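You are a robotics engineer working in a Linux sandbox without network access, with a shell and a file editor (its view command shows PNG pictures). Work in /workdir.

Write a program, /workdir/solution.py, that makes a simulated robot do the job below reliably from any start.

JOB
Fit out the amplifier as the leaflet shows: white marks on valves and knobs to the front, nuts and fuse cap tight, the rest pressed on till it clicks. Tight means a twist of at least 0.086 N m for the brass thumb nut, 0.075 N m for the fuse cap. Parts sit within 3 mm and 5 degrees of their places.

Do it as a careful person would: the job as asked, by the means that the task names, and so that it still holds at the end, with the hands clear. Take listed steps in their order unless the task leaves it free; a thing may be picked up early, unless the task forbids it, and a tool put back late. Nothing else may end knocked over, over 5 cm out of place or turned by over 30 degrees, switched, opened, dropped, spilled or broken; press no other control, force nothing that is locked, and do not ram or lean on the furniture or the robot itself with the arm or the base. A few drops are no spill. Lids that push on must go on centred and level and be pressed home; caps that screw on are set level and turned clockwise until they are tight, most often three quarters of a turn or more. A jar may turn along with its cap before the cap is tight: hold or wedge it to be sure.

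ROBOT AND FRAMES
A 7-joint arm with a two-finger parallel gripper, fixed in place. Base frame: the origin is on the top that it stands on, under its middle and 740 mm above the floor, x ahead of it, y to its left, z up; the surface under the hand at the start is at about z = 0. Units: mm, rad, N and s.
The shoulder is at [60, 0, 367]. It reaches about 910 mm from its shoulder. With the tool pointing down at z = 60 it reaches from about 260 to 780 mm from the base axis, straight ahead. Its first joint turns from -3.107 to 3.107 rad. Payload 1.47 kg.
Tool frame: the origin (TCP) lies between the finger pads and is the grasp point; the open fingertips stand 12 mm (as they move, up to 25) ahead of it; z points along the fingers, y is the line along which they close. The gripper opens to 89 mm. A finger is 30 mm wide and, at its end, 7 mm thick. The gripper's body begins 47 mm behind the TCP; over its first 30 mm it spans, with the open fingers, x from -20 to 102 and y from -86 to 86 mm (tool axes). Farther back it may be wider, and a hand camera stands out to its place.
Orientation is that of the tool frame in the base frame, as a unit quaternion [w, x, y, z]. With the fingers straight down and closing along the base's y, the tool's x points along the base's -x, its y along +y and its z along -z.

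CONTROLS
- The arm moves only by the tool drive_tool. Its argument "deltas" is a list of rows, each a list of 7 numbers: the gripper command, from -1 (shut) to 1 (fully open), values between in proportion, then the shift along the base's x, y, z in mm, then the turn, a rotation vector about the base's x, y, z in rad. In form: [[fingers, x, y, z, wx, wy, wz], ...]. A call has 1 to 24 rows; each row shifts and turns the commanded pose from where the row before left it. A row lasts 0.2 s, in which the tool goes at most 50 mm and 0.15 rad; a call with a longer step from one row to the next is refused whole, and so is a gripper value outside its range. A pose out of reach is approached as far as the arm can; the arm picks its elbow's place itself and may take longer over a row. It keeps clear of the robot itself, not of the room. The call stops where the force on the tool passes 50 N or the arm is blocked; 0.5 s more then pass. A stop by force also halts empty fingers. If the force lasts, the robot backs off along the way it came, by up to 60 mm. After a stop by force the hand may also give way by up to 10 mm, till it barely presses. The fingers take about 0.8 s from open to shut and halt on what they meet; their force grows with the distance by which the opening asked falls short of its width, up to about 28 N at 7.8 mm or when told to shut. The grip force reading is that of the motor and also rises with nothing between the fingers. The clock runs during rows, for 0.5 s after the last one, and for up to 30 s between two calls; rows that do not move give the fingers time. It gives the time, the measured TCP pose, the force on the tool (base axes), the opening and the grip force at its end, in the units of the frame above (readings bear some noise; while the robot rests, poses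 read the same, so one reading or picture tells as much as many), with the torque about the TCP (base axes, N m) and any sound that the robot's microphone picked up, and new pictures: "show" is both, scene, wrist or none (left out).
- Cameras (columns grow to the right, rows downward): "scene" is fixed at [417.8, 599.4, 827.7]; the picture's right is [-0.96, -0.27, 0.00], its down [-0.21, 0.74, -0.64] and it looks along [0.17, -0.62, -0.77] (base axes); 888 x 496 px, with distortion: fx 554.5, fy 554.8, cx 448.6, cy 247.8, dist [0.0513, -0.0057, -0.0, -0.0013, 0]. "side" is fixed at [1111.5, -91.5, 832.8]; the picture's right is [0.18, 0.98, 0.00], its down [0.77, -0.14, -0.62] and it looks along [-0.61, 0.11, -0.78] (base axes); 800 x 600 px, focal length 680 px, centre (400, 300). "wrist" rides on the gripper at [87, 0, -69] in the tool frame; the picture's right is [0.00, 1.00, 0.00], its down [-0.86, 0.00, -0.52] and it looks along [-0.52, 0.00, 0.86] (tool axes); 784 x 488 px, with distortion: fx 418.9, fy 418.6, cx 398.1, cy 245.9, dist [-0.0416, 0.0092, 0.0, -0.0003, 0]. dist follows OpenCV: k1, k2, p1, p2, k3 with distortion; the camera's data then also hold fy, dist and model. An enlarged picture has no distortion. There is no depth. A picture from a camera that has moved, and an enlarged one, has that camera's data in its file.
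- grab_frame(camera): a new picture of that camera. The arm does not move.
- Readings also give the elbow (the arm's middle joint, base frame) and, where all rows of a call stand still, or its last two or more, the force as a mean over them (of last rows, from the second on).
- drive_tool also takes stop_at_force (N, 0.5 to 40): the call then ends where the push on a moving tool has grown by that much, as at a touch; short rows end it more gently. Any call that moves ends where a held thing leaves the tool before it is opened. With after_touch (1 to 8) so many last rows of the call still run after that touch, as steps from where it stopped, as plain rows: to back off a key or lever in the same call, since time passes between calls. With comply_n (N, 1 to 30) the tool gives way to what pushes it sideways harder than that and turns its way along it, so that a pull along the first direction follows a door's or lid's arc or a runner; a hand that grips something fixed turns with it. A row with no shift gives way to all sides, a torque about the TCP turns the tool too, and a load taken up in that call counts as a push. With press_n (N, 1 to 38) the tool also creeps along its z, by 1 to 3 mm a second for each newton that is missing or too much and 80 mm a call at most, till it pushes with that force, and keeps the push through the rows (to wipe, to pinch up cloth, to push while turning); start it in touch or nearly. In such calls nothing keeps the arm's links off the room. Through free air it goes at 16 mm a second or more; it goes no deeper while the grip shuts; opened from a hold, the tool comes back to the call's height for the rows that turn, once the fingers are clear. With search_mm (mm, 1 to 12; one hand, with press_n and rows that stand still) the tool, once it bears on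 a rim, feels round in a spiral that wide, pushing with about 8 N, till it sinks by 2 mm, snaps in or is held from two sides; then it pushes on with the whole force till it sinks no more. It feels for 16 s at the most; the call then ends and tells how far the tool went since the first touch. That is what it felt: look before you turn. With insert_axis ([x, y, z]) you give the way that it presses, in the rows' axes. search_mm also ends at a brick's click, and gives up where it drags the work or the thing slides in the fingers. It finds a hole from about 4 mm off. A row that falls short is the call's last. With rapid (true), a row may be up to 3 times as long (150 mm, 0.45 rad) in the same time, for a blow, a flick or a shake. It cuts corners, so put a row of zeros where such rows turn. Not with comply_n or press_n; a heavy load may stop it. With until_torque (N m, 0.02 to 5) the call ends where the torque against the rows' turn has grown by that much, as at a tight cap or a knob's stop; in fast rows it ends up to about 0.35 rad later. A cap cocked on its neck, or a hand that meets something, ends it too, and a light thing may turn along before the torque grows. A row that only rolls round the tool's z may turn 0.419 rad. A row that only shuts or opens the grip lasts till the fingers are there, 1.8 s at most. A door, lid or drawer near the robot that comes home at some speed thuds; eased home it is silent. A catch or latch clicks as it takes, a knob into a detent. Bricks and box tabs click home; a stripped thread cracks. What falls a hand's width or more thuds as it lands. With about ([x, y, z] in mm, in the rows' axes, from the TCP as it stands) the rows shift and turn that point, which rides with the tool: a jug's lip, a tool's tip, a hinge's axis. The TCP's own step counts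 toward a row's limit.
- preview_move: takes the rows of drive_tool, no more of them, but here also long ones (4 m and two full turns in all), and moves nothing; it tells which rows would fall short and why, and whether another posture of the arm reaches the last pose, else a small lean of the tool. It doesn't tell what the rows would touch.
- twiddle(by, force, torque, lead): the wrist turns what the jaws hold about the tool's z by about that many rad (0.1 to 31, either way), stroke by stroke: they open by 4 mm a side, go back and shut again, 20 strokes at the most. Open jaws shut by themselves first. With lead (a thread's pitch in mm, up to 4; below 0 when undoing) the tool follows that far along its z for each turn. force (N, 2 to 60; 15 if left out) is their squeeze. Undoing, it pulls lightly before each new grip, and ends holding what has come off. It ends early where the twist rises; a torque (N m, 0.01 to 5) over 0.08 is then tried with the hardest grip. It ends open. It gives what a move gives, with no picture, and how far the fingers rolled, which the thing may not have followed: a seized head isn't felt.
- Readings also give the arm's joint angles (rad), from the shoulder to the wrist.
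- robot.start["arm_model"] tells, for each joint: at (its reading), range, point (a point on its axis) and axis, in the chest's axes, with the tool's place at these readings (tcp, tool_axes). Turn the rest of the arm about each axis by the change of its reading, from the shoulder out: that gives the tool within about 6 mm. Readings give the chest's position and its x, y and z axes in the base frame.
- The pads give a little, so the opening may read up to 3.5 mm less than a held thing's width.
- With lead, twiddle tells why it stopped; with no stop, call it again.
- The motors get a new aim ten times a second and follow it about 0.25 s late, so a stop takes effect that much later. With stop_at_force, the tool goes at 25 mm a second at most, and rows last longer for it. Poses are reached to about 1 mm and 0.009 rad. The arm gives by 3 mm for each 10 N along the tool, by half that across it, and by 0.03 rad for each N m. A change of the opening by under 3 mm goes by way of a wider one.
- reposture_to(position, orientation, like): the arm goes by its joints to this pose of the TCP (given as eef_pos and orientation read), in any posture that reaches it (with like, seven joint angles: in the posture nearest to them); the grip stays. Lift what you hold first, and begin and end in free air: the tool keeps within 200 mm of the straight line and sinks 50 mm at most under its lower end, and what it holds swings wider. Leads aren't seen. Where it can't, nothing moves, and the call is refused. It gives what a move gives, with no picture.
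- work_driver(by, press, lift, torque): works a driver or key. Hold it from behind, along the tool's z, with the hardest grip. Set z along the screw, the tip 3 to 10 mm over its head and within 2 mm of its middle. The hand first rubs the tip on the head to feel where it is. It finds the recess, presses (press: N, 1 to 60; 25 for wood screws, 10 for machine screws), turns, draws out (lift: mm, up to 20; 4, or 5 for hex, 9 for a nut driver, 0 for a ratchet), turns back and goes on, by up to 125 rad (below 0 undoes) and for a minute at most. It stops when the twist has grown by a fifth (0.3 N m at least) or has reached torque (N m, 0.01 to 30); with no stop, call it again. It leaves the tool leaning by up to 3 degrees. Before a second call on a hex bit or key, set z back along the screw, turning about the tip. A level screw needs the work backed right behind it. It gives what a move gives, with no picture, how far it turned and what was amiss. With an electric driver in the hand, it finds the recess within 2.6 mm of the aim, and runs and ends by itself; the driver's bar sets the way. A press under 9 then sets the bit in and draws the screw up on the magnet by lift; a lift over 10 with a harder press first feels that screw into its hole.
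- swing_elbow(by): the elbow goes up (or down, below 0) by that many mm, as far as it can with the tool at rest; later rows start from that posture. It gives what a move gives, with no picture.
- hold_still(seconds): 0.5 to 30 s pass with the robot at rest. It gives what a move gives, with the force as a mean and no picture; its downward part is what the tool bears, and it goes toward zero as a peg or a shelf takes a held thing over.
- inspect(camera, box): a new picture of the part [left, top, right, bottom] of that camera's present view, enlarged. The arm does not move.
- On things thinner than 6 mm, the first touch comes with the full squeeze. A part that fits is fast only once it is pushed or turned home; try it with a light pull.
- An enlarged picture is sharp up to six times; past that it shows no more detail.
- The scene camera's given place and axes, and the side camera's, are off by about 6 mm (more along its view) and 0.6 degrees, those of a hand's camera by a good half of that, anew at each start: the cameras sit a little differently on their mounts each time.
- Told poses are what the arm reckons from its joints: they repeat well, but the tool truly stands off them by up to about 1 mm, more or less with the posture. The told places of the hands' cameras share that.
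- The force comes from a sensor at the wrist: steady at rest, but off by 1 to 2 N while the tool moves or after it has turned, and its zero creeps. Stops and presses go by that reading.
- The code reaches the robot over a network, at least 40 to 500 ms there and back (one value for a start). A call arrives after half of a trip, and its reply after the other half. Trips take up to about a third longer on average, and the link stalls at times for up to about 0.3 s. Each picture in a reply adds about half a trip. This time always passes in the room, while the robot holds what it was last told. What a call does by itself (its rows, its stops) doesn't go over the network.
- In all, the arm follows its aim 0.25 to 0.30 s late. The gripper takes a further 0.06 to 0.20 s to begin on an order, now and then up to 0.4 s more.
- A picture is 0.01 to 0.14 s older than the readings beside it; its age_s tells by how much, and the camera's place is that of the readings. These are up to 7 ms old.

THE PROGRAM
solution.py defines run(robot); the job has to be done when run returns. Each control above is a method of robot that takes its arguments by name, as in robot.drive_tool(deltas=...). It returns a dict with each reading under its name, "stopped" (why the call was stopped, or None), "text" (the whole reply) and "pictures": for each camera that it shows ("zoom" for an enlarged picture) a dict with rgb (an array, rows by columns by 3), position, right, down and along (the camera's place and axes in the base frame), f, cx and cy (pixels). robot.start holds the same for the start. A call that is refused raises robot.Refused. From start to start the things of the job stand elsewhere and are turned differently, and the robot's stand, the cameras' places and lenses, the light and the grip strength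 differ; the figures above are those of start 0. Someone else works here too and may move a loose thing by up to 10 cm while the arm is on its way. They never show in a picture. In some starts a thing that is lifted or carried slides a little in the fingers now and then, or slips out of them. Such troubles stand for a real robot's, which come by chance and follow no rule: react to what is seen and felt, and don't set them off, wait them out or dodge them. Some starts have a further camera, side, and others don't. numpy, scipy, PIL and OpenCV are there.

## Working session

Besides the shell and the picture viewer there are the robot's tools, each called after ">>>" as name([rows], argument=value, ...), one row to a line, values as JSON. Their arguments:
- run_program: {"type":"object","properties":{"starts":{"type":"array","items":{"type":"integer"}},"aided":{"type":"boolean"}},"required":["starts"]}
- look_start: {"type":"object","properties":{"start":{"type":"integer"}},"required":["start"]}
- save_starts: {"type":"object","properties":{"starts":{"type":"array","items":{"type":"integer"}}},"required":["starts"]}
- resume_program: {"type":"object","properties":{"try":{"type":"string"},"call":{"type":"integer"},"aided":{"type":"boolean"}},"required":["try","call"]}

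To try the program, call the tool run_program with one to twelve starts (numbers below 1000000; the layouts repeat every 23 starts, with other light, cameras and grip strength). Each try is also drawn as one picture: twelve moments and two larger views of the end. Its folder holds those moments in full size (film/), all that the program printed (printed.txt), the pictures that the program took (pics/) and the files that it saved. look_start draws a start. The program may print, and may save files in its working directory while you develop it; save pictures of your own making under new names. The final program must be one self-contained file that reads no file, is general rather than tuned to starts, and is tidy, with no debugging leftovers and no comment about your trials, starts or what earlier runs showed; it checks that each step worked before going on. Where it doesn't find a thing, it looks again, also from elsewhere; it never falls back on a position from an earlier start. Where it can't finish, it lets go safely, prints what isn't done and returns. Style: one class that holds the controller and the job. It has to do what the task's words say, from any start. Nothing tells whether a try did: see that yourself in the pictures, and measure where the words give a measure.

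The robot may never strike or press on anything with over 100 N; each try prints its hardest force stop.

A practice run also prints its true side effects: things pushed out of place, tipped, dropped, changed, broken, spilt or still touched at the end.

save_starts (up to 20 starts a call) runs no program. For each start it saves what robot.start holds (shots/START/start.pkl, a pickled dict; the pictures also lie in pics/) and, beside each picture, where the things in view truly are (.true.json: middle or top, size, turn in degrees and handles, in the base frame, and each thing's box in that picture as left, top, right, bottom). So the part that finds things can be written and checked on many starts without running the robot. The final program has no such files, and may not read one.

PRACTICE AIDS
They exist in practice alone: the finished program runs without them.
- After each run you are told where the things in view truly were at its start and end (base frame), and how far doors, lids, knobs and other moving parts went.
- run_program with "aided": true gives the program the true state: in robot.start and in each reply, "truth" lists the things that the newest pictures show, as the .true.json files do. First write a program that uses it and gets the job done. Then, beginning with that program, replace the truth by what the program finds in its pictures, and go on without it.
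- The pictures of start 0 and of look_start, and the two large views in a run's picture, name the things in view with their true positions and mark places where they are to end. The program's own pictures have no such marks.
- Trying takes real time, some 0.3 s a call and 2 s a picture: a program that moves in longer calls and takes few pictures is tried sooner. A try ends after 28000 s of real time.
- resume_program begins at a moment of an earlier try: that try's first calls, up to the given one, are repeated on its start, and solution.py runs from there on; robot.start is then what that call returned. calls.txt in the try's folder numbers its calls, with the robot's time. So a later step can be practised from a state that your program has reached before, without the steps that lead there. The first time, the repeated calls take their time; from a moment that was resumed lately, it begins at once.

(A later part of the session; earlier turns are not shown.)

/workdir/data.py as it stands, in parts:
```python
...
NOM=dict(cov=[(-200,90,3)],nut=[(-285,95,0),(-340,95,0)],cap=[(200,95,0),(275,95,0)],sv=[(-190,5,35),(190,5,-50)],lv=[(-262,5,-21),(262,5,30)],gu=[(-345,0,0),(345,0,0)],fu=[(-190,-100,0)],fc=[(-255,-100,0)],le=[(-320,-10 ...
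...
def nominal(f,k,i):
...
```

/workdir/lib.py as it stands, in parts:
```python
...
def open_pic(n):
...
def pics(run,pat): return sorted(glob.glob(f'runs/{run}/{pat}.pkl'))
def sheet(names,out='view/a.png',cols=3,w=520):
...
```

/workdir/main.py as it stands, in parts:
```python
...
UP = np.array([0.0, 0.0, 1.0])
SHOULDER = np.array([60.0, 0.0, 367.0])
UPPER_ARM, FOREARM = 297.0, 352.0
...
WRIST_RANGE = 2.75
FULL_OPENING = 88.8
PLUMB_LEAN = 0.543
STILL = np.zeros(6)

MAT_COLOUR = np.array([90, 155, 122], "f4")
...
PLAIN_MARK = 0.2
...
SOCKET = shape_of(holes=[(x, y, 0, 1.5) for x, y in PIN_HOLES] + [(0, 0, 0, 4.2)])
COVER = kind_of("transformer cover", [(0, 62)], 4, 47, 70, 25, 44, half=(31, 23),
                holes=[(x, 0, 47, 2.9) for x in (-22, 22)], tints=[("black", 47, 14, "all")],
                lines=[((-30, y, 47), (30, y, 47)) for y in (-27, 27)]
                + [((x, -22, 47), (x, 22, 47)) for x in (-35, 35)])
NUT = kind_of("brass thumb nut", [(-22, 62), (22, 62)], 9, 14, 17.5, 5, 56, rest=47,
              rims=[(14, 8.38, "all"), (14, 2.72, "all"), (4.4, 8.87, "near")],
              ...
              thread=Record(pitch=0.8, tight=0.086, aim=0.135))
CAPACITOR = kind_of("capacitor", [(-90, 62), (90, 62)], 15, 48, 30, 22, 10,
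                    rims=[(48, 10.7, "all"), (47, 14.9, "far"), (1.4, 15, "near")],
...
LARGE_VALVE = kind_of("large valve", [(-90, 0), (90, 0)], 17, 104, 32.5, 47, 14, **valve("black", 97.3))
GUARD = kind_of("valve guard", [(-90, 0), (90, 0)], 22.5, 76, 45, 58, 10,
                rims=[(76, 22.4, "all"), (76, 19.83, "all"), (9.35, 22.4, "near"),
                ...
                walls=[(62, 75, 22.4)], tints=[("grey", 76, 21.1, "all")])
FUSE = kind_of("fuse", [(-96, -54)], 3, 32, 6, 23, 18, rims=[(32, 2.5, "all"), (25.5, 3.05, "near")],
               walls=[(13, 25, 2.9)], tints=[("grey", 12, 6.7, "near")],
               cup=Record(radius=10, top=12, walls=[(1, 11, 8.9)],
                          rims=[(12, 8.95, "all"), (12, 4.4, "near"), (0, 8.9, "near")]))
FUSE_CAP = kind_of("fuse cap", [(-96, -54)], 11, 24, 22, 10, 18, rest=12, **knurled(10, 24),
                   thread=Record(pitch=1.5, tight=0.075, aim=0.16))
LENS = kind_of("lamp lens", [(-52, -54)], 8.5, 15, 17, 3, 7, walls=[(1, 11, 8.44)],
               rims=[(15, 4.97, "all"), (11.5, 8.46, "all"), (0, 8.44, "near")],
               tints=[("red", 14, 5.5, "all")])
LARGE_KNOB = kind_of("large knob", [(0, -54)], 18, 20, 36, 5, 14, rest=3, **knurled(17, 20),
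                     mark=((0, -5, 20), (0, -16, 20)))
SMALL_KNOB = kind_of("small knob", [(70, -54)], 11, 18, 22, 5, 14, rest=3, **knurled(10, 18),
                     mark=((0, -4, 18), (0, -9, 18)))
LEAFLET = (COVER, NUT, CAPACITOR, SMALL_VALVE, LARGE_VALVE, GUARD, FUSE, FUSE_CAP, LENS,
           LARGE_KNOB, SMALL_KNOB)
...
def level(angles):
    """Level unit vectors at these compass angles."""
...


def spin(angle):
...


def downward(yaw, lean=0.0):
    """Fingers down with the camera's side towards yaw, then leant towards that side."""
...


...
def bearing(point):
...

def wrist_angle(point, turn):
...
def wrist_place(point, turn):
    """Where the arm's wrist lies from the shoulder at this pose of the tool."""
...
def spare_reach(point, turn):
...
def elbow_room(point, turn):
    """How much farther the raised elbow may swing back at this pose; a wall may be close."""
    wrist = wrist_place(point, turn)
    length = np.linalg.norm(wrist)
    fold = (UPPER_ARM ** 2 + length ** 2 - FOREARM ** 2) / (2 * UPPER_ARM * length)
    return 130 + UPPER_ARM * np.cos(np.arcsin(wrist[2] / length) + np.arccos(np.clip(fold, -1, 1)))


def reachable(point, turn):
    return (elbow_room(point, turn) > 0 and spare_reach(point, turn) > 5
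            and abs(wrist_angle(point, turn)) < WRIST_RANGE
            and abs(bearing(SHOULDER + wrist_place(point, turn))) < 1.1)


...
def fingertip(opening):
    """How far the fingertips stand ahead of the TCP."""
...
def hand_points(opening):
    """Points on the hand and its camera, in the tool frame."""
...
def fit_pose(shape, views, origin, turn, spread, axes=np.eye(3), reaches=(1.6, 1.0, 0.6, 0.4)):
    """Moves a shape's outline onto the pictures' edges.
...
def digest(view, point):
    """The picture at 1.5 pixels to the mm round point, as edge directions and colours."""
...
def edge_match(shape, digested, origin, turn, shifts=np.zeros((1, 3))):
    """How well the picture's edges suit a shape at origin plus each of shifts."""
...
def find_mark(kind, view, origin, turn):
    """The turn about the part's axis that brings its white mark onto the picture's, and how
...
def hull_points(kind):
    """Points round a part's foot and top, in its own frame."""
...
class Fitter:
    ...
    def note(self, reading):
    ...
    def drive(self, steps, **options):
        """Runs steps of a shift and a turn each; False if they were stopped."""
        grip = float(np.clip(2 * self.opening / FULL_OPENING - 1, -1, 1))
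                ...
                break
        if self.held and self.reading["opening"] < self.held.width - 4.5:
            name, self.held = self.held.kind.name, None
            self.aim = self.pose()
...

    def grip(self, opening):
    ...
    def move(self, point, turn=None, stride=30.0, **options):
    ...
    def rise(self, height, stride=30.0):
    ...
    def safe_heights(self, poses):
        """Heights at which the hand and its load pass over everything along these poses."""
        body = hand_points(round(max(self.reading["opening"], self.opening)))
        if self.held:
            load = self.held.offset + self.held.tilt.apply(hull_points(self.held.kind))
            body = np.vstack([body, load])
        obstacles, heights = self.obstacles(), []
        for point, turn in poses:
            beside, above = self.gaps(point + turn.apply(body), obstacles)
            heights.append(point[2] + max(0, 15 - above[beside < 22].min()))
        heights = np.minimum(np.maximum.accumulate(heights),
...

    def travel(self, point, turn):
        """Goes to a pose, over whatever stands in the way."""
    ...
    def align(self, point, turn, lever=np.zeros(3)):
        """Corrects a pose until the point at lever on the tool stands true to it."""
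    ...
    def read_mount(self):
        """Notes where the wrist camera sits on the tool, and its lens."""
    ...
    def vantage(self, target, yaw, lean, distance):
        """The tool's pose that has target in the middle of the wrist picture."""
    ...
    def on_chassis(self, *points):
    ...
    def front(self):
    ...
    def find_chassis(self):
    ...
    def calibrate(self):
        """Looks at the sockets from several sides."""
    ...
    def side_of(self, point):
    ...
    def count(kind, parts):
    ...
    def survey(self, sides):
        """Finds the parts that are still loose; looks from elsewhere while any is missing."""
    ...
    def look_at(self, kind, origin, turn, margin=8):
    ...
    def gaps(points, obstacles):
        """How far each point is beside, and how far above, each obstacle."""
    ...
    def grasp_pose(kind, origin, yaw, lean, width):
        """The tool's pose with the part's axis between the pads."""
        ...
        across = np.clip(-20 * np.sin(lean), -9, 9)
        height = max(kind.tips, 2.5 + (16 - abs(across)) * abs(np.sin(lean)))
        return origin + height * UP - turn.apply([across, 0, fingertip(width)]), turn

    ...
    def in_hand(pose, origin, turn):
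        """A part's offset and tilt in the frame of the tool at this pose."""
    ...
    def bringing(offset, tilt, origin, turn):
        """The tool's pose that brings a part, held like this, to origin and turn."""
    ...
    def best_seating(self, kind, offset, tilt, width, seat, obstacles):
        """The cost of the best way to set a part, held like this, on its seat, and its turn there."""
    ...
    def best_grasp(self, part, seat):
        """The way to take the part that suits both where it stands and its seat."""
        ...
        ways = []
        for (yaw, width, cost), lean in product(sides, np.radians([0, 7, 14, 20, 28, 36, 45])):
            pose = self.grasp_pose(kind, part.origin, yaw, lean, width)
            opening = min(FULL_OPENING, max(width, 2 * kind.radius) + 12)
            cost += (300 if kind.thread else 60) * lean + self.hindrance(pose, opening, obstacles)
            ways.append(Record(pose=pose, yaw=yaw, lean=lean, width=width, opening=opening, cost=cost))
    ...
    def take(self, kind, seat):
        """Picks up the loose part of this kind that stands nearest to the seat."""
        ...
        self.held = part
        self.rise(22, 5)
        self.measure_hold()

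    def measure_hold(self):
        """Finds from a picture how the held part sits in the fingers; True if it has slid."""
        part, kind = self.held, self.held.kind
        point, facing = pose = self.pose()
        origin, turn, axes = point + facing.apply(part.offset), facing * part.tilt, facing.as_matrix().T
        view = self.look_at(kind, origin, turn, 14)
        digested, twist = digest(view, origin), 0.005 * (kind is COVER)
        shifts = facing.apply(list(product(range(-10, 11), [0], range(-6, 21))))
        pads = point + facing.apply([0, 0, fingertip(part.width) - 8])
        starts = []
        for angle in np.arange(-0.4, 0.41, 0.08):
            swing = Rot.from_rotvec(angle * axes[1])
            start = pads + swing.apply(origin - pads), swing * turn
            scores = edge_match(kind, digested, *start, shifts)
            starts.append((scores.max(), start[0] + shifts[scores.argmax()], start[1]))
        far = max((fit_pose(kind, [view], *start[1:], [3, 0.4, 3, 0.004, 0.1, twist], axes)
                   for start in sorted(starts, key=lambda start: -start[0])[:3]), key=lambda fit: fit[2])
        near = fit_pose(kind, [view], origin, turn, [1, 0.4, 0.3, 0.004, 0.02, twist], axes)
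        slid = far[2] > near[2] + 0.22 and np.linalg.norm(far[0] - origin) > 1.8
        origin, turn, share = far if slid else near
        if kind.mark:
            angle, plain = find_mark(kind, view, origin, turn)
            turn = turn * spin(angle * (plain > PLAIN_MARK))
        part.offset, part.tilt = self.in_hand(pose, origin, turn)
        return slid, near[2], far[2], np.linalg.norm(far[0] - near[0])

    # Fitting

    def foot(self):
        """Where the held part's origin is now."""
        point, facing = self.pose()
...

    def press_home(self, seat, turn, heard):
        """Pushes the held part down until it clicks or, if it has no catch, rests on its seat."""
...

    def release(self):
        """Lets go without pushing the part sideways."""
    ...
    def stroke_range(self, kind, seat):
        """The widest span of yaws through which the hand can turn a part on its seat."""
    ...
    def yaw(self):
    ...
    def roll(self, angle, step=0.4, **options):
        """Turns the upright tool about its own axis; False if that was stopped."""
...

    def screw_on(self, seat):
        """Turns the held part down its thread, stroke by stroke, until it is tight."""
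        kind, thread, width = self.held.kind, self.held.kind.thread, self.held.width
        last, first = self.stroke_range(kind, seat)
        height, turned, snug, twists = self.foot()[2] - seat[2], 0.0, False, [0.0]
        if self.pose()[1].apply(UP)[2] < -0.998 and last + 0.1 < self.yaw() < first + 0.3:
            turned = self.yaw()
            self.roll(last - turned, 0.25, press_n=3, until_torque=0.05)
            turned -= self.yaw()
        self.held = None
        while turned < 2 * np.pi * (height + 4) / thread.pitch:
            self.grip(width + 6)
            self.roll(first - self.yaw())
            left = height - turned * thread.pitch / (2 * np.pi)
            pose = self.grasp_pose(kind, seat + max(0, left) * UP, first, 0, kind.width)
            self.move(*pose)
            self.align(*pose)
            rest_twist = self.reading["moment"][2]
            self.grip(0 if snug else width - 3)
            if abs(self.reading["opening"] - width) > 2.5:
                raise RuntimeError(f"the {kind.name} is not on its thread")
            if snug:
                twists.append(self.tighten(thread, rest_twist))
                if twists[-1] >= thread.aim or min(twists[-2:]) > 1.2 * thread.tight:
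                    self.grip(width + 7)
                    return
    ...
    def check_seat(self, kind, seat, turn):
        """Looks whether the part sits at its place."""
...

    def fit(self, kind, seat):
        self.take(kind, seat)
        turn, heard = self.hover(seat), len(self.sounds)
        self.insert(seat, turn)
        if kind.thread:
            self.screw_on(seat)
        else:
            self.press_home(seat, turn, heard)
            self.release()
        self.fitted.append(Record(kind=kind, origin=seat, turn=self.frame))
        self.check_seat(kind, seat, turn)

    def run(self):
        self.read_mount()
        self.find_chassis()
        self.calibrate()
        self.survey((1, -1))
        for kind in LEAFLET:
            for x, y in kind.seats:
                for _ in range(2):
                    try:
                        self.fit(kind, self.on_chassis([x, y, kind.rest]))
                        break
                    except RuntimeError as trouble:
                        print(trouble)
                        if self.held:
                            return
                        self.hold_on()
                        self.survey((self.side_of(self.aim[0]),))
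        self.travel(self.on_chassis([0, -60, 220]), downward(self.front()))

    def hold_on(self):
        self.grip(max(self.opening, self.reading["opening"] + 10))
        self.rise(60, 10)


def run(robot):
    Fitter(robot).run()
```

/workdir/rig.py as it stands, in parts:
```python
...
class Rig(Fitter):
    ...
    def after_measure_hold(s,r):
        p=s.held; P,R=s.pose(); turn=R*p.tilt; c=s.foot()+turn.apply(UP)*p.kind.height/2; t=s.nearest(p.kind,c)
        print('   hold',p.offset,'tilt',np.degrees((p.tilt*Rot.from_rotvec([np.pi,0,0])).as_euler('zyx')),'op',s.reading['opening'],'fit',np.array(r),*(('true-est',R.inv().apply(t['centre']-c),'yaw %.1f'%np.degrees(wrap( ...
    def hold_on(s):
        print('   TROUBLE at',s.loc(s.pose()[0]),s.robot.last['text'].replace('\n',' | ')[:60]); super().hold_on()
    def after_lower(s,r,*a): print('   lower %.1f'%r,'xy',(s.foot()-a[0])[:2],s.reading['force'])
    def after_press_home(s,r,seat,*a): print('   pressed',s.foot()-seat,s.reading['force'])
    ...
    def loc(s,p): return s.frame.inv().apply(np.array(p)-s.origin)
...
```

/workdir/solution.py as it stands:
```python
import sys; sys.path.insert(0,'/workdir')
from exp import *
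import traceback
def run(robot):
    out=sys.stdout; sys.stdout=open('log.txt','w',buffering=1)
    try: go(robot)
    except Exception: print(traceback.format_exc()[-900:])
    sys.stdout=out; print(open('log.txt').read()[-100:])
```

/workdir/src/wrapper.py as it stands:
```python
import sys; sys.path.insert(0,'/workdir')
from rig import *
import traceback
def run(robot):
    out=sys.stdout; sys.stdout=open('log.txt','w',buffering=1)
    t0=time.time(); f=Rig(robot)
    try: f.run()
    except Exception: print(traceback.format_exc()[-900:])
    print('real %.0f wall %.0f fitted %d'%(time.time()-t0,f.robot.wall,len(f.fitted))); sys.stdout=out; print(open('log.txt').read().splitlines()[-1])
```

```bash
cd /workdir && cat > t26.py <<'E'
from lib import *
import main
c,f,v=open_pic(pics('019_start7','*scan')[0])
for side in (1,-1):
    mid=f.on_chassis([side*260,-10,-50]); print(side,mid)
    for lean, aside in product((PLUMB_LEAN, 0.4, 0.25, 0.1, -0.05), (0, -100, 100)):
        spot = mid + aside * level(bearing(mid) + np.pi / 2); yaw = bearing(spot)
        point, turn = f.vantage(spot - 55 * level(yaw), yaw, lean, 380)
        print(lean,aside,point,'room %.0f reach %.0f'%(elbow_room(point,turn),spare_reach(point,turn)), 'wrist',np.linalg.norm(wrist_place(point,turn)[:2]).round())
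for p in ([244,117,60],[244,117,160],[244,117,200],[297,64,60],[262,233,90],[262,233,200]):
    for lean in(0,-.12,-.25,.12):
        p=np.array(p,float); t=downward(bearing(p),lean); print(p,lean,'room %.0f'%elbow_room(p,t),'wrist',np.linalg.norm(wrist_place(p,t)[:2]).round())
E
python t26.py; grep "scan" runs/019_start7/trace.txt | cut -c1-250 | head -12
```

```text
1 [323.85 175.38  11.24]
0.543 0 [245.1  122.98 287.47] room -163 reach 552 wrist 30.0
0.543 -100 [288.33  65.83 287.47] room -167 reach 546 wrist 45.0
0.543 100 [209.17 184.98 287.47] room -167 reach 546 wrist 45.0
0.4 0 [278.22 144.99 290.29] room -125 reach 495 wrist 96.0
0.4 -100 [326.55  76.86 290.29] room -106 reach 485 wrist 111.0
0.4 100 [234.13 215.95 290.29] room -106 reach 485 wrist 111.0
0.25 0 [312.95 168.08 287.13] room -37 reach 429 wrist 169.0
0.25 -100 [366.61  88.42 287.13] room -18 reach 417 wrist 184.0
0.25 100 [260.29 248.41 287.13] room -18 reach 417 wrist 184.0
0.1 0 [346.89 190.64 277.78] room 50 reach 363 wrist 244.0
0.1 -100 [405.77  99.72 277.78] room 67 reach 350 wrist 260.0
0.1 100 [285.87 280.15 277.78] room 67 reach 350 wrist 260.0
-0.05 0 [379.29 212.17 262.44] room 132 reach 297 wrist 320.0
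-0.05 -100 [443.15 110.5  262.44] room 147 reach 283 wrist 335.0
-0.05 100 [310.29 310.43 262.44] room 147 reach 283 wrist 335.0
-1 [ 691.   -192.85   11.24]
0.543 0 [ 600.53 -165.25  287.47] room 209 reach 265 wrist 373.0
0.543 -100 [ 576.46 -247.64  287.47] room 215 reach 258 wrist 380.0
0.543 100 [626.64 -83.49 287.47] room 215 reach 258 wrist 380.0
0.4 0 [ 638.56 -176.88  290.29] room 250 reach 194 wrist 439.0
0.4 -100 [ 612.32 -264.83  290.29] room 257 reach 186 wrist 446.0
0.4 100 [665.99 -89.28 290.29] room 257 reach 186 wrist 446.0
0.25 0 [ 678.44 -189.06  287.13] room 304 reach 118 wrist 512.0
0.25 -100 [ 649.92 -282.86  287.13] room 311 reach 111 wrist 519.0
0.25 100 [707.24 -95.36 287.13] room 311 reach 111 wrist 519.0
0.1 0 [ 717.42 -200.98  277.78] room 367 reach 43 wrist 587.0
0.1 -100 [ 686.67 -300.48  277.78] room 373 reach 36 wrist 595.0
0.1 100 [ 747.56 -101.29  277.78] room 373 reach 36 wrist 595.0
-0.05 0 [ 754.62 -212.35  262.44] room 420 reach -30 wrist 663.0
-0.05 -100 [ 721.75 -317.29  262.44] room 420 reach -37 wrist 670.0
-0.05 100 [ 786.05 -106.96  262.44] room 420 reach -37 wrist 670.0
[244. 117.  60.] 0 room 209 wrist 142.0
[244. 117.  60.] -0.12 room 208 wrist 172.0
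[244. 117.  60.] -0.25 room 219 wrist 206.0
[244. 117.  60.] 0.12 room 227 wrist 113.0
[244. 117. 160.] 0 room 5 wrist 142.0
[244. 117. 160.] -0.12 room 41 wrist 172.0
[244. 117. 160.] -0.25 room 79 wrist 206.0
[244. 117. 160.] 0.12 room -32 wrist 113.0
[244. 117. 200.] 0 room -39 wrist 142.0
[244. 117. 200.] -0.12 room -1 wrist 172.0
[244. 117. 200.] -0.25 room 41 wrist 206.0
[244. 117. 200.] 0.12 room -79 wrist 113.0
[297.  64.  60.] 0 room 220 wrist 169.0
[297.  64.  60.] -0.12 room 222 wrist 200.0
[297.  64.  60.] -0.25 room 233 wrist 233.0
[297.  64.  60.] 0.12 room 232 wrist 140.0
[262. 233.  90.] 0 room 208 wrist 232.0
[262. 233.  90.] -0.12 room 219 wrist 262.0
[262. 233.  90.] -0.25 room 236 wrist 296.0
[262. 233.  90.] 0.12 room 206 wrist 203.0
[262. 233. 200.] 0 room 82 wrist 232.0
[262. 233. 200.] -0.12 room 109 wrist 262.0
[262. 233. 200.] -0.25 room 140 wrist 296.0
[262. 233. 200.] 0.12 room 58 wrist 203.0
21 scan/travel t 30.2 n 12 g 1.00 [-173.99  226.82   84.98   -0.09    0.02   -1.49] {} p [346.9, 190.3, 278.4] F [0.5, -0.4, 1.4] M [0.05, 0.11, -0.01] op 88.8 0.1 el [-72.9, 80.8, 621.1] drive_tool q7 -0.466 []
23 scan/travel t 31.8 n 1 g 0.00 [0 0 0 0 0 0] {'by': 200} p [347.1, 190.4, 278.5] F [0.5, -0.4, 1.5] M [0.05, 0.11, -0.01] op 88.8 0.0 el [-44.1, 20.0, 645.0] swing_elbow q7 -0.257 ['out of reach, approached as far as the arm can: row 1']
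24 scan/travel t 33.4 n 4 g 1.00 [ 58.67 -90.68  -0.72  -0.     0.    -0.31] {} p [406.5, 98.9, 277.6] F [0.4, -0.8, 1.4] M [0.1, 0.08, 0.0] op 88.8 0.0 el [-9.8, 30.9, 654.9] drive_tool q7 -0.178 []
26 scan/travel t 36.1 n 8 g 1.00 [-120.26  180.84    0.09   -0.     -0.      0.61] {} p [285.5, 281.0, 277.9] F [0.5, -0.4, 1.3] M [0.06, 0.1, 0.0] op 88.8 0.0 el [-39.0, 7.0, 648.2] drive_tool q7 -0.276 []
28 scan/travel t 47.9 n 1 g 0.00 [0 0 0 0 0 0] {'by': 200} p [286.1, 280.4, 277.4] F [0.5, -0.5, 1.2] M [0.07, 0.1, 0.01] op 88.8 0.0 el [-23.9, -7.0, 653.1] swing_elbow q7 -0.209 ['out of reach, approached as far as the arm can: row 1']
29 scan/travel t 52.5 n 19 g 1.00 [ 314.43 -445.65   10.07    0.13   -0.4    -1.19] {} p [600.0, -166.8, 287.2] F [0.8, -0.4, 1.5] M [0.07, 0.23, 0.01] op 88.8 0.0 el [137.0, -22.0, 654.0] drive_tool q7 -0.035 []
31 scan/travel t 54.2 n 3 g 1.00 [-23.81 -81.61   0.14  -0.     0.    -0.15] {} p [575.9, -248.0, 286.7] F [0.6, -0.5, 1.5] M [0.11, 0.2, 0.01] op 88.8 0.0 el [139.9, -32.9, 652.0] drive_tool q7 -0.045 []
33 scan/travel t 56.4 n 6 g 1.00 [ 50.46 164.33   0.39   0.     0.     0.3 ] {} p [626.6, -83.9, 287.3] F [1.6, -0.4, 1.4] M [0.05, 0.31, 0.01] op 88.8 0.1 el [145.0, -11.9, 652.0] drive_tool q7 0.03 []
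```

```bash
cd /workdir && python -c "
from lib import *
N=pics('020_start0','*near'); print(len(N))
sheet(N[0::3],'view/a.png',4,390)
N=pics('020_start9','*near'); print(len(N))
sheet(N[0::3],'view/b.png',4,390)
N=pics('020_start9','*wide'); print(len(N))
sheet(N[0::6][:6],'view/c.png',3,520)
"
```

```text
42
36
36
```

View /workdir/view/a.png

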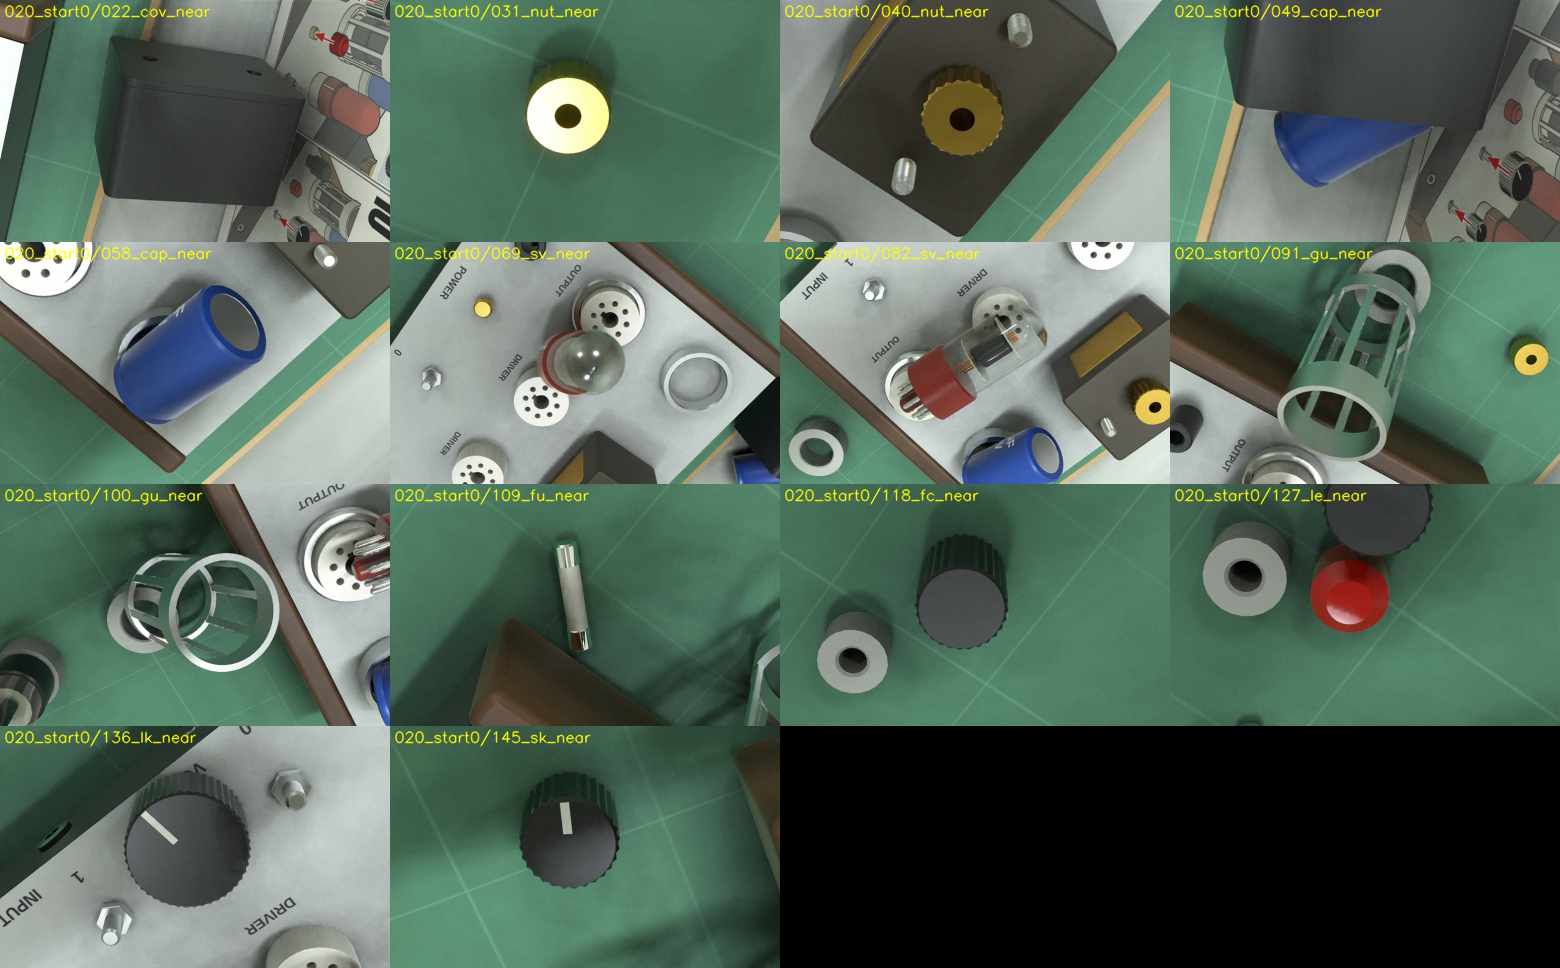

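View /workdir/view/b.png

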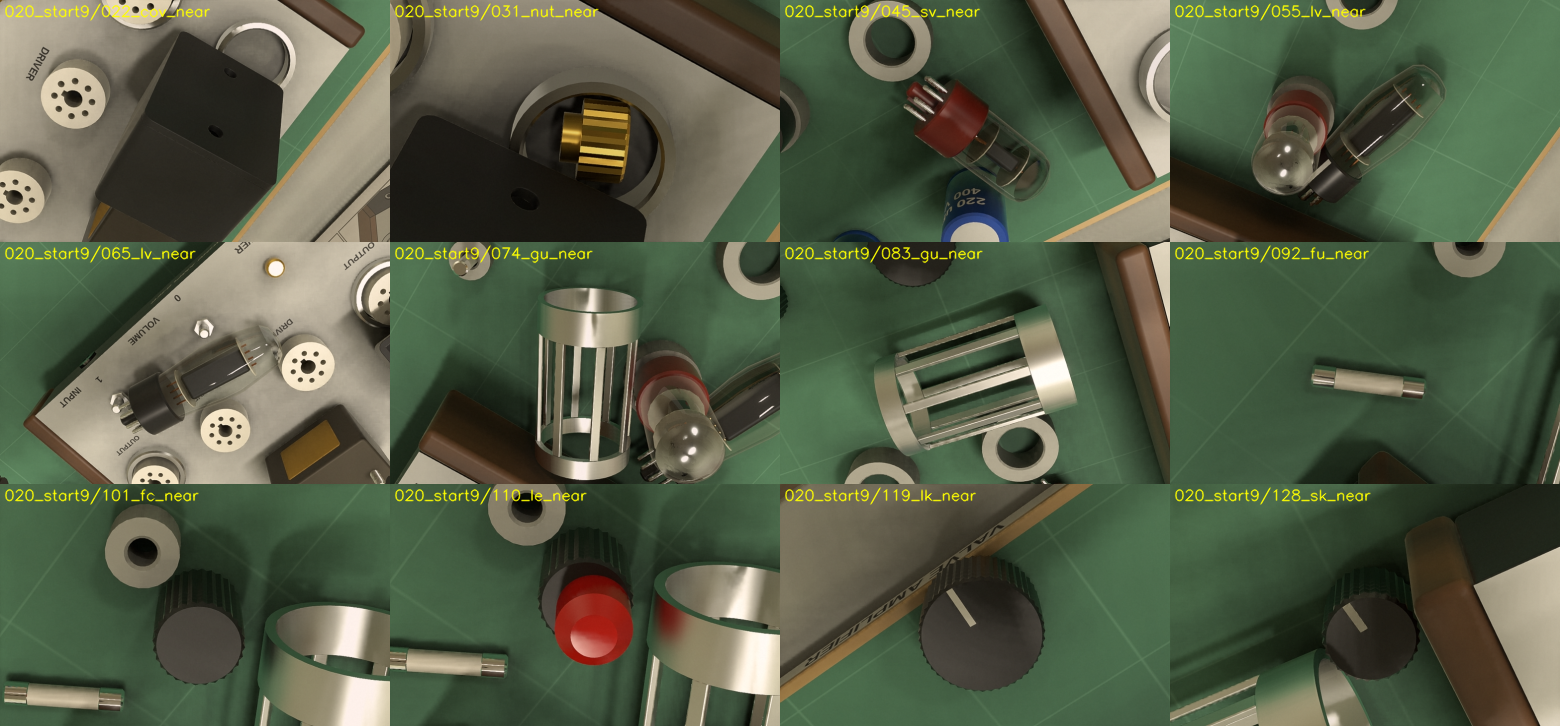

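View /workdir/view/c.png

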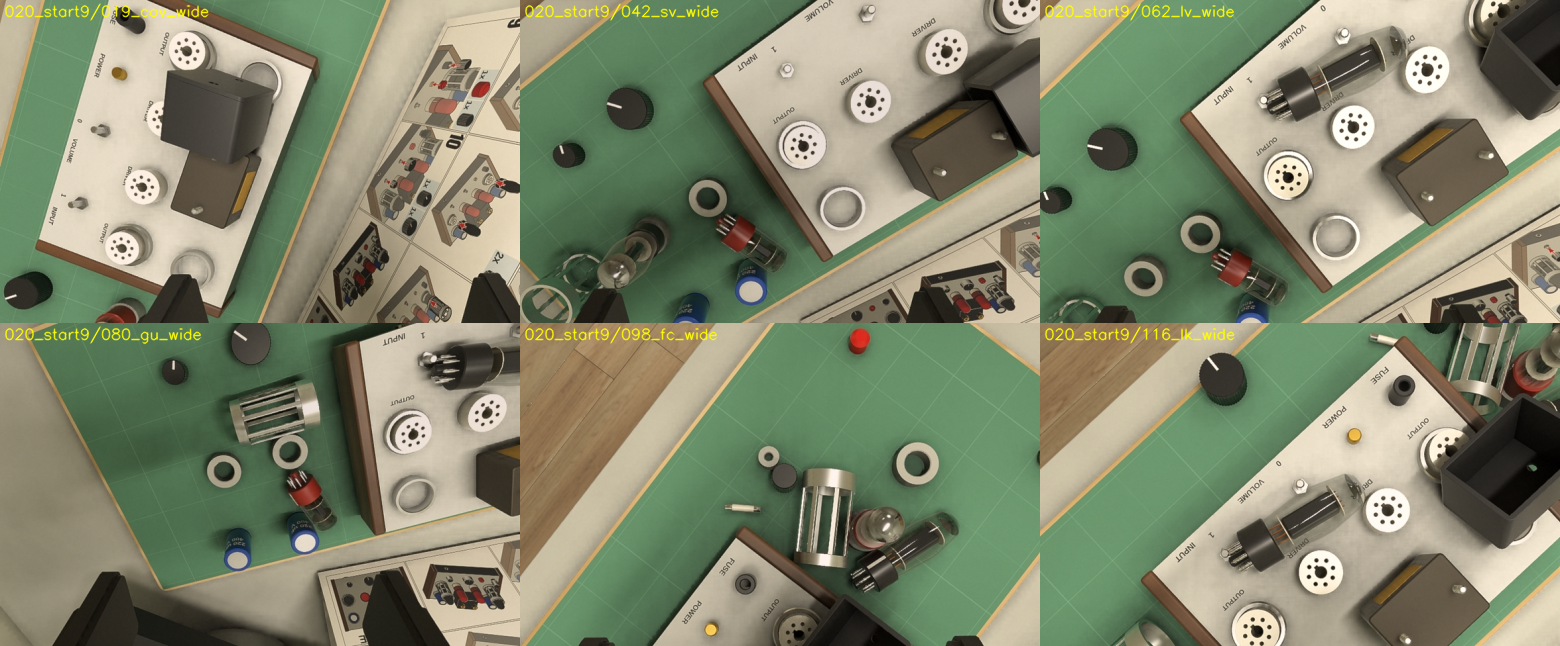

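```bash
cd /workdir && cp main.py src/main_v2.py && cat > p1.py <<'E'
import re
s=open('main.py').read()
def rep(a,b,n=1):
    global s
    assert s.count(a)==n,(a,s.count(a))
    s=s.replace(a,b)
def method(name,new):
    global s
    m=re.search(r'\n    def %s\(.*?(?=\n    (?:def |@|# )|\n\ndef |\Z)'%name,s,re.S); assert m,name
    s=s[:m.start()]+('\n'+new.strip('\n')+'\n' if new else '')+s[m.end():]
rep('4, 47, 70, 25, 44','4, 47, 70, 14, 44')
rep('9, 14, 17.5, 5, 56','9, 14, 17.5, 4, 56')
rep('15, 48, 30, 22, 10','15, 48, 30, 16, 10')
rep('22.5, 76, 45, 58, 10','22.5, 76, 45, 54, 10')
rep('3, 32, 6, 23, 18','3, 32, 6, 22, 18')
rep('11, 24, 22, 10, 18','11, 24, 22, 7, 18')
rep('8.5, 15, 17, 3, 7','8.5, 15, 17, 3.5, 7')
rep('18, 20, 36, 5, 14','18, 20, 36, 4, 14')
rep('11, 18, 22, 5, 14','11, 18, 22, 4, 14')
rep('return 130 + UPPER_ARM','return 90 + UPPER_ARM')
rep('''    return (elbow_room(point, turn) > 0 and spare_reach(point, turn) > 5
            and abs(wrist_angle(point, turn)) < WRIST_RANGE
            and abs(bearing(SHOULDER + wrist_place(point, turn))) < 1.1)''','''    wrist = wrist_place(point, turn)
    return (elbow_room(point, turn) > 0 and spare_reach(point, turn) > 5
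            and abs(wrist_angle(point, turn)) < WRIST_RANGE
            and abs(bearing(SHOULDER + wrist)) < 1.1 and np.linalg.norm(wrist) > 180)''')
rep('''        if self.held and self.reading["opening"] < self.held.width - 4.5:
''','''        if self.held and "left the tool" in self.reading["text"]:
            self.note(self.robot.drive_tool(deltas=[[grip, *STILL]] * 4, show="none"))
            self.reading["stopped"] = True
        if self.held and self.reading["opening"] < 2:
''')
rep('''        body = hand_points(round(max(self.reading["opening"], self.opening)))
        if self.held:
            load = self.held.offset + self.held.tilt.apply(hull_points(self.held.kind))
            body = np.vstack([body, load])
        obstacles, heights = self.obstacles(), []
        for point, turn in poses:
            beside, above = self.gaps(point + turn.apply(body), obstacles)
''','''        hand = hand_points(round(max(self.reading["opening"], self.opening)))
        obstacles, heights = self.obstacles(), []
        for point, turn in poses:
            body = point + turn.apply(hand)
            if self.held:
                load = self.held.offset + self.held.tilt.apply(hull_points(self.held.kind))
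                body = np.vstack([body, point + turn.apply(load) - 8 * UP])
            beside, above = self.gaps(body, obstacles)
''')
rep('2.5 + (16 - abs(across))','3.2 + (16 - abs(across))')
rep('''        for (yaw, width, cost), lean in product(sides, np.radians([0, 7, 14, 20, 28, 36, 45])):''','''        for (yaw, width, cost), lean in product(sides, LEANS):''')
rep('''cost += (300 if kind.thread else 60) * lean +''','''cost += (300 if kind.thread else 60) * abs(lean) +''')
rep('''STILL = np.zeros(6)
''','''LEANS = np.radians([0, 7, -7, 14, -14, 20, 28, 36, 45])
STILL = np.zeros(6)
''')
method('measure_hold','''
    def measure_hold(self):
        """Finds from a picture how the held part sits in the fingers; True if it has slid."""
        part, kind = self.held, self.held.kind
        point, facing = pose = self.pose()
        origin, turn = point + facing.apply(part.offset), facing * part.tilt
        closing = facing.apply([0, 1, 0])
        axes = np.array([np.cross(closing, UP), closing, UP])
        view = self.look_at(kind, origin - 5 * UP, turn, 14)
        digested, twist = digest(view, origin), 0.005 * (kind is COVER)
        shifts = np.array(list(product(range(-2, 3), [0], range(-26, 9)))) @ axes
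        pads = point + facing.apply([0, 0, fingertip(part.width) - 8])
        starts = []
        for angle in np.arange(-0.24, 0.25, 0.06):
            swing = Rot.from_rotvec(angle * closing)
            start = pads + swing.apply(origin - pads), swing * turn
            scores = edge_match(kind, digested, *start, shifts)
            starts.append((scores.max() - 0.2 * abs(angle), start[0] + shifts[scores.argmax()], start[1]))
        far = max((fit_pose(kind, [view], *start[1:], [0.7, 0.4, 3, 0.004, 0.03, twist], axes)
                   for start in sorted(starts, key=lambda start: -start[0])[:3]), key=lambda fit: fit[2])
        near = fit_pose(kind, [view], origin, turn, [1, 0.4, 0.3, 0.004, 0.02, twist], axes)
        slid = far[2] > near[2] + 0.15 and np.linalg.norm(far[0] - origin) > 2.5
        origin, turn, share = far if slid else near
        if kind.mark:
            angle, plain = find_mark(kind, view, origin, turn)
            turn = turn * spin(angle * (plain > PLAIN_MARK))
        part.offset, part.tilt = self.in_hand(pose, origin, turn)
        self.debug = near[2], far[2], *(axes @ (far[0] - near[0]))
        return slid
''')
rep('''        self.rise(22, 5)
        self.measure_hold()
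''','''        self.rise(25, 5)
        if self.measure_hold():
            raise RuntimeError(f"the {kind.name} slid in the fingers")
''')
method('hover','''
    def hover(self, seat, turn):
        """Carries the held part to just over a seat."""
        part = self.held
        beside, above = self.gaps(seat + turn.apply(hull_points(part.kind)[:17]), self.obstacles())
        over = seat + (5 - above[beside < 1].min()) * UP
        if np.linalg.norm((self.foot() - seat)[:2]) > 8:
            self.travel(*self.bringing(part.offset, part.tilt, over + 18 * UP, turn))
            self.measure_hold()
            self.move(*self.bringing(part.offset, part.tilt, over, turn), 5, stop_at_force=4)
            self.measure_hold()
''')
method('lower','''
    def gap(self, seat):
        return self.foot()[2] - seat[2]

    def lower(self, seat, turn, force):
        """Lowers the held part onto its seat until it meets this force."""
        pose = self.bringing(self.held.offset, self.held.tilt, seat - (3 + 0.3 * force) * UP, turn)
        self.move(*pose, 1.5, stop_at_force=force)
''')
method('insert','''
    def insert(self, seat, turn, mouth):
        """Brings the held part's foot into a seat whose mouth is this high."""
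        part = self.held
        pose = self.bringing(part.offset, part.tilt, seat + (mouth + 3) * UP, turn)
        if self.gap(seat) > mouth + 8:
            self.align(np.r_[pose[0][:2], self.aim[0][2]], pose[1], part.offset)
            self.move(*pose, 5, stop_at_force=4)
        if mouth + 1 < self.gap(seat) < mouth + 8:
            self.align(*pose, part.offset)
            self.lower(seat, turn, 4)
        if self.gap(seat) > mouth - 1.5 and self.measure_hold():
            self.lower(seat, turn, 4)
        if mouth - 1.5 < self.gap(seat) < mouth + 4:
            self.drive([STILL] * 2, press_n=8, search_mm=4, insert_axis=[0, 0, -1])
            self.aim = self.pose()
        if self.gap(seat) > mouth - 1.5:
            raise RuntimeError(f"the {part.kind.name} does not go into its seat")
''')
method('press_home','''
    def press_home(self, seat, heard):
        """Pushes the held part down until it clicks or, if it has no catch, rests on its seat."""
        kind = self.held.kind
        for force in (8, 16, 24, 30, None):
            if any("snap" in sound for sound in self.sounds[heard:]):
                return
            if kind in (COVER, FUSE) and self.gap(seat) < 1.5:
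                return
            if not force:
                raise RuntimeError(f"the {kind.name} does not go home")
            depth = max(self.gap(seat), 0) + 3 + 0.3 * force
            self.move(self.aim[0] - depth * UP, stride=1.5, stop_at_force=force)
''')
method('tighten','''
    def tighten(self, thread, width):
        """Turns on in small steps with the hardest grip; returns the highest twist.

        The sensor's zero shifts as the wrist turns, so it is read with open fingers at both ends.
        """
        twists = [self.reading["moment"][2]]
        self.grip(0)
        while len(twists) < 14 and np.mean(twists[-2:]) < twists[0] + thread.aim + 0.01:
            self.roll(-0.045)
            twists.append(self.reading["moment"][2])
        self.grip(width + 7)
        twists -= np.linspace(twists[0], self.reading["moment"][2], len(twists))
        return np.convolve(twists, [0.5, 0.5]).max()

    def test_thread(self, thread, width, last):
        """Turns on over a whole rib of the knurl, and further while it bears; True once tight."""
        twists = []
        while self.yaw() > last + 0.3 and (len(twists) < 2 or max(twists[-2:]) > 0.05):
            twists.append(self.tighten(thread, width))
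            if twists[-1] >= thread.aim or sum(twist > 1.25 * thread.tight for twist in twists) > 1:
                return True
        return False
''')
method('screw_on','''
    def screw_on(self, seat):
        """Turns the held part down its thread, stroke by stroke, until it is tight."""
        kind, thread, width = self.held.kind, self.held.kind.thread, self.held.width
        last, first = self.stroke_range(kind, seat)
        left, lead = self.gap(seat), thread.pitch / (2 * np.pi)
        if self.pose()[1].apply(UP)[2] < -0.998 and last + 0.1 < self.yaw() < first + 0.3:
            left -= lead * (self.yaw() - last)
            self.roll(last - self.yaw(), 0.25, press_n=3, until_torque=0.2)
        self.held = None
        for stroke in range(int((left + 5) / lead / (first - last))):
            self.grip(width + 7)
            self.roll(first - self.yaw())
            pose = self.grasp_pose(kind, seat + max(0, left) * UP, first, 0, kind.width)
            self.move(*pose)
            self.align(*pose)
            if left < 0.7 and self.test_thread(thread, width, last):
                return
            self.grip(width - 3)
            if abs(self.reading["opening"] - width) > 2:
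                raise RuntimeError(f"the {kind.name} is not on its thread")
            self.roll(last - self.yaw(), until_torque=0.2, **({} if stroke else {"press_n": 3}))
            left -= lead * (first - self.yaw())
        raise RuntimeError(f"the {kind.name} does not get tight")
''')
method('fit','''
    def fit(self, kind, seat):
        if not self.held:
            self.take(kind, seat)
        part, heard = self.held, len(self.sounds)
        cost, turn = self.best_seating(kind, part.offset, part.tilt, part.width, seat, self.obstacles())
        if cost > 1000:
            raise RuntimeError(f"there is no room to set the {kind.name} down")
        self.hover(seat, turn)
        self.insert(seat, turn, kind.entry - kind.rest)
        if kind.thread:
            self.screw_on(seat)
        else:
            self.press_home(seat, heard)
            self.release()
        self.fitted.append(Record(kind=kind, origin=seat, turn=self.frame))
        self.check_seat(kind, seat, turn)

    def put_back(self):
        """Sets the held part down where it was taken from."""
        part, cup = self.held, self.held.kind.cup
        if np.linalg.norm((self.foot() - part.origin)[:2]) > 8:
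            self.move(self.aim[0] + 25 * UP, stride=5, stop_at_force=20)
            self.measure_hold()
        self.hover(part.origin, part.turn)
        if cup:
            self.insert(part.origin, part.turn, cup.top)
        self.lower(part.origin, part.turn, 3)
        self.release()
        self.loose.append(part)

    def recover(self):
        """Frees the hand and looks again."""
        if self.held:
            self.put_back()
            return
        self.grip(min(FULL_OPENING, max(self.opening, self.reading["opening"] + 8)))
        self.rise(60, 10)
        self.survey((self.side_of(self.aim[0]),))
''')
method('run','''
    def run(self):
        steps = [(kind, [x, y, kind.rest]) for kind in LEAFLET for x, y in kind.seats]
        try:
            self.read_mount()
            self.find_chassis()
            self.calibrate()
            self.survey((1, -1))
            for kind, place in steps:
                for attempts_left in (3, 2, 1, 0):
                    try:
                        self.fit(kind, self.on_chassis(place))
                        break
                    except RuntimeError as trouble:
                        print(trouble)
                        self.recover()
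                        if not attempts_left:
                            raise
            self.travel(self.on_chassis([0, -60, 220]), downward(self.front()))
        except (RuntimeError, self.robot.Refused) as trouble:
            print(f"Stopped: {trouble}.")
            print("Not done:", ", ".join(kind.name for kind, _ in steps[len(self.fitted):]))
''')
method('hold_on','')
open('main.py','w').write(s)
E
python p1.py && python - <<'E'
s=open('/workdir/rig.py').read()
s=s.replace("'fit',np.array(r)","'fit',np.array([r,*s.debug])")
s=s.replace("""    def hold_on(s):
        print('   TROUBLE at',s.loc(s.pose()[0]),s.robot.last['text'].replace('\\n',' | ')[:60]); super().hold_on()""","""    def recover(s):
        print('   TROUBLE at',s.loc(s.pose()[0]),s.robot.last['text'].replace('\\n',' | ')[:60]); super().recover()""")
s=s.replace("print('   lower %.1f'%r,","print('   lower %.1f'%s.gap(a[0]),")
open('/workdir/rig.py','w').write(s)
E
cat > t27.py <<'E'
from lib import *
c,f,v=open_pic(pics('019_start7','*scan')[0])
f.loose=[nominal(f,k,i) for k in NOM for i in range(len(NOM[k]))]
for kind in LEAFLET:
    for x,y in kind.seats:
        seat=f.on_chassis([x,y,kind.rest]); part=min([p for p in f.loose if p.kind is kind],key=lambda p:np.linalg.norm(p.origin-seat))
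        t=time.time(); w=f.best_grasp(part,seat); print(kind.name,'yaw %.0f lean %.0f cost %.0f'%(np.degrees(w.yaw),np.degrees(w.lean),w.cost),'%.1fs'%(time.time()-t), kind.thread and np.degrees(f.stroke_range(kind,seat)))
        f.loose=[p for p in f.loose if p is not part]; f.cups+=[(part.origin,kind.cup)] if kind.cup else []; f.fitted.append(Record(kind=kind,origin=seat,turn=f.frame))
E
python t27.py
```

```text
transformer cover yaw 48 lean 0 cost 20 0.0s None
brass thumb nut yaw 25 lean 0 cost 14 0.2s [-159.31  138.63]
brass thumb nut yaw 45 lean 0 cost 12 0.2s [-155.56  142.38]
capacitor yaw 55 lean -7 cost 11 0.1s None
capacitor yaw 175 lean 14 cost 22 0.1s None
small valve yaw 97 lean 0 cost 6 0.1s None
small valve yaw -5 lean 0 cost 14 0.1s None
large valve yaw -28 lean 0 cost 10 0.1s None
large valve yaw 127 lean 0 cost 10 0.1s None
valve guard yaw -15 lean 7 cost 23 0.2s None
valve guard yaw 45 lean 0 cost 11 0.2s None
fuse yaw 45 lean 0 cost 5 0.2s None
fuse cap yaw 45 lean 0 cost 34 0.2s [ 9.55 66.84]
lamp lens yaw 145 lean -14 cost 53 0.2s None
large knob yaw 94 lean -14 cost 19 0.3s None
small knob yaw 12 lean -7 cost 15 0.3s None
```

```bash
cd /workdir && cat > pl.py <<'E'
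import re
class Patch:
    def __init__(p,fn='/workdir/main.py'): p.fn=fn; p.s=open(fn).read()
    def rep(p,a,b,n=1):
        assert p.s.count(a)==n,(a,p.s.count(a)); p.s=p.s.replace(a,b)
    def find(p,name):
        m=re.search(r'\n(    @staticmethod\n)?    def %s\(.*?(?=\n    (?:def |@|# )|\n\ndef |\Z)'%name,p.s,re.S); assert m,name; return m
    def method(p,name,new):
        m=p.find(name); p.s=p.s[:m.start()]+('\n'+new.strip('\n')+'\n' if new else '')+p.s[m.end():]
    def after(p,name,new):
        m=p.find(name); p.s=p.s[:m.end()]+'\n'+new.strip('\n')+'\n'+p.s[m.end():]
    def func(p,name,new):
        m=re.search(r'\n(@[^\n]*\n)?def %s\(.*?(?=\n\n\n)'%name,p.s,re.S); assert m,name
        p.s=p.s[:m.start()]+('\n'+new.strip('\n') if new else '')+p.s[m.end()+(0 if new else 2):]
    def save(p): open(p.fn,'w').write(p.s)
E
python - <<'E'
from pl import *
p=Patch()
p.rep('def tighten(self, thread, width):','def tighten(self, thread, width, last):')
p.rep('''        while len(twists) < 14 and np.mean(twists[-2:]) < twists[0] + thread.aim + 0.01:
''','''        while (len(twists) < 14 and self.yaw() > last
               and np.mean(twists[-2:]) < twists[0] + thread.aim + 0.01):
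''')
p.rep('twists.append(self.tighten(thread, width))','twists.append(self.tighten(thread, width, last))')
p.rep('self.yaw() > last + 0.3 and (len','self.yaw() > last + 0.15 and (len')
p.rep('(300 if kind.thread else 60) * abs(lean)','(300 if kind.thread else 90) * abs(lean)')
p.save()
E
python t27.py | tail -7; cp src/wrapper.py solution.py
```

```text
valve guard yaw -15 lean 7 cost 27 0.2s None
valve guard yaw 45 lean 0 cost 11 0.2s None
fuse yaw 45 lean 0 cost 5 0.2s None
fuse cap yaw 45 lean 0 cost 34 0.2s [ 9.55 66.84]
lamp lens yaw 145 lean -14 cost 61 0.1s None
large knob yaw 85 lean 0 cost 22 0.3s None
small knob yaw 12 lean -7 cost 19 0.2s None
```

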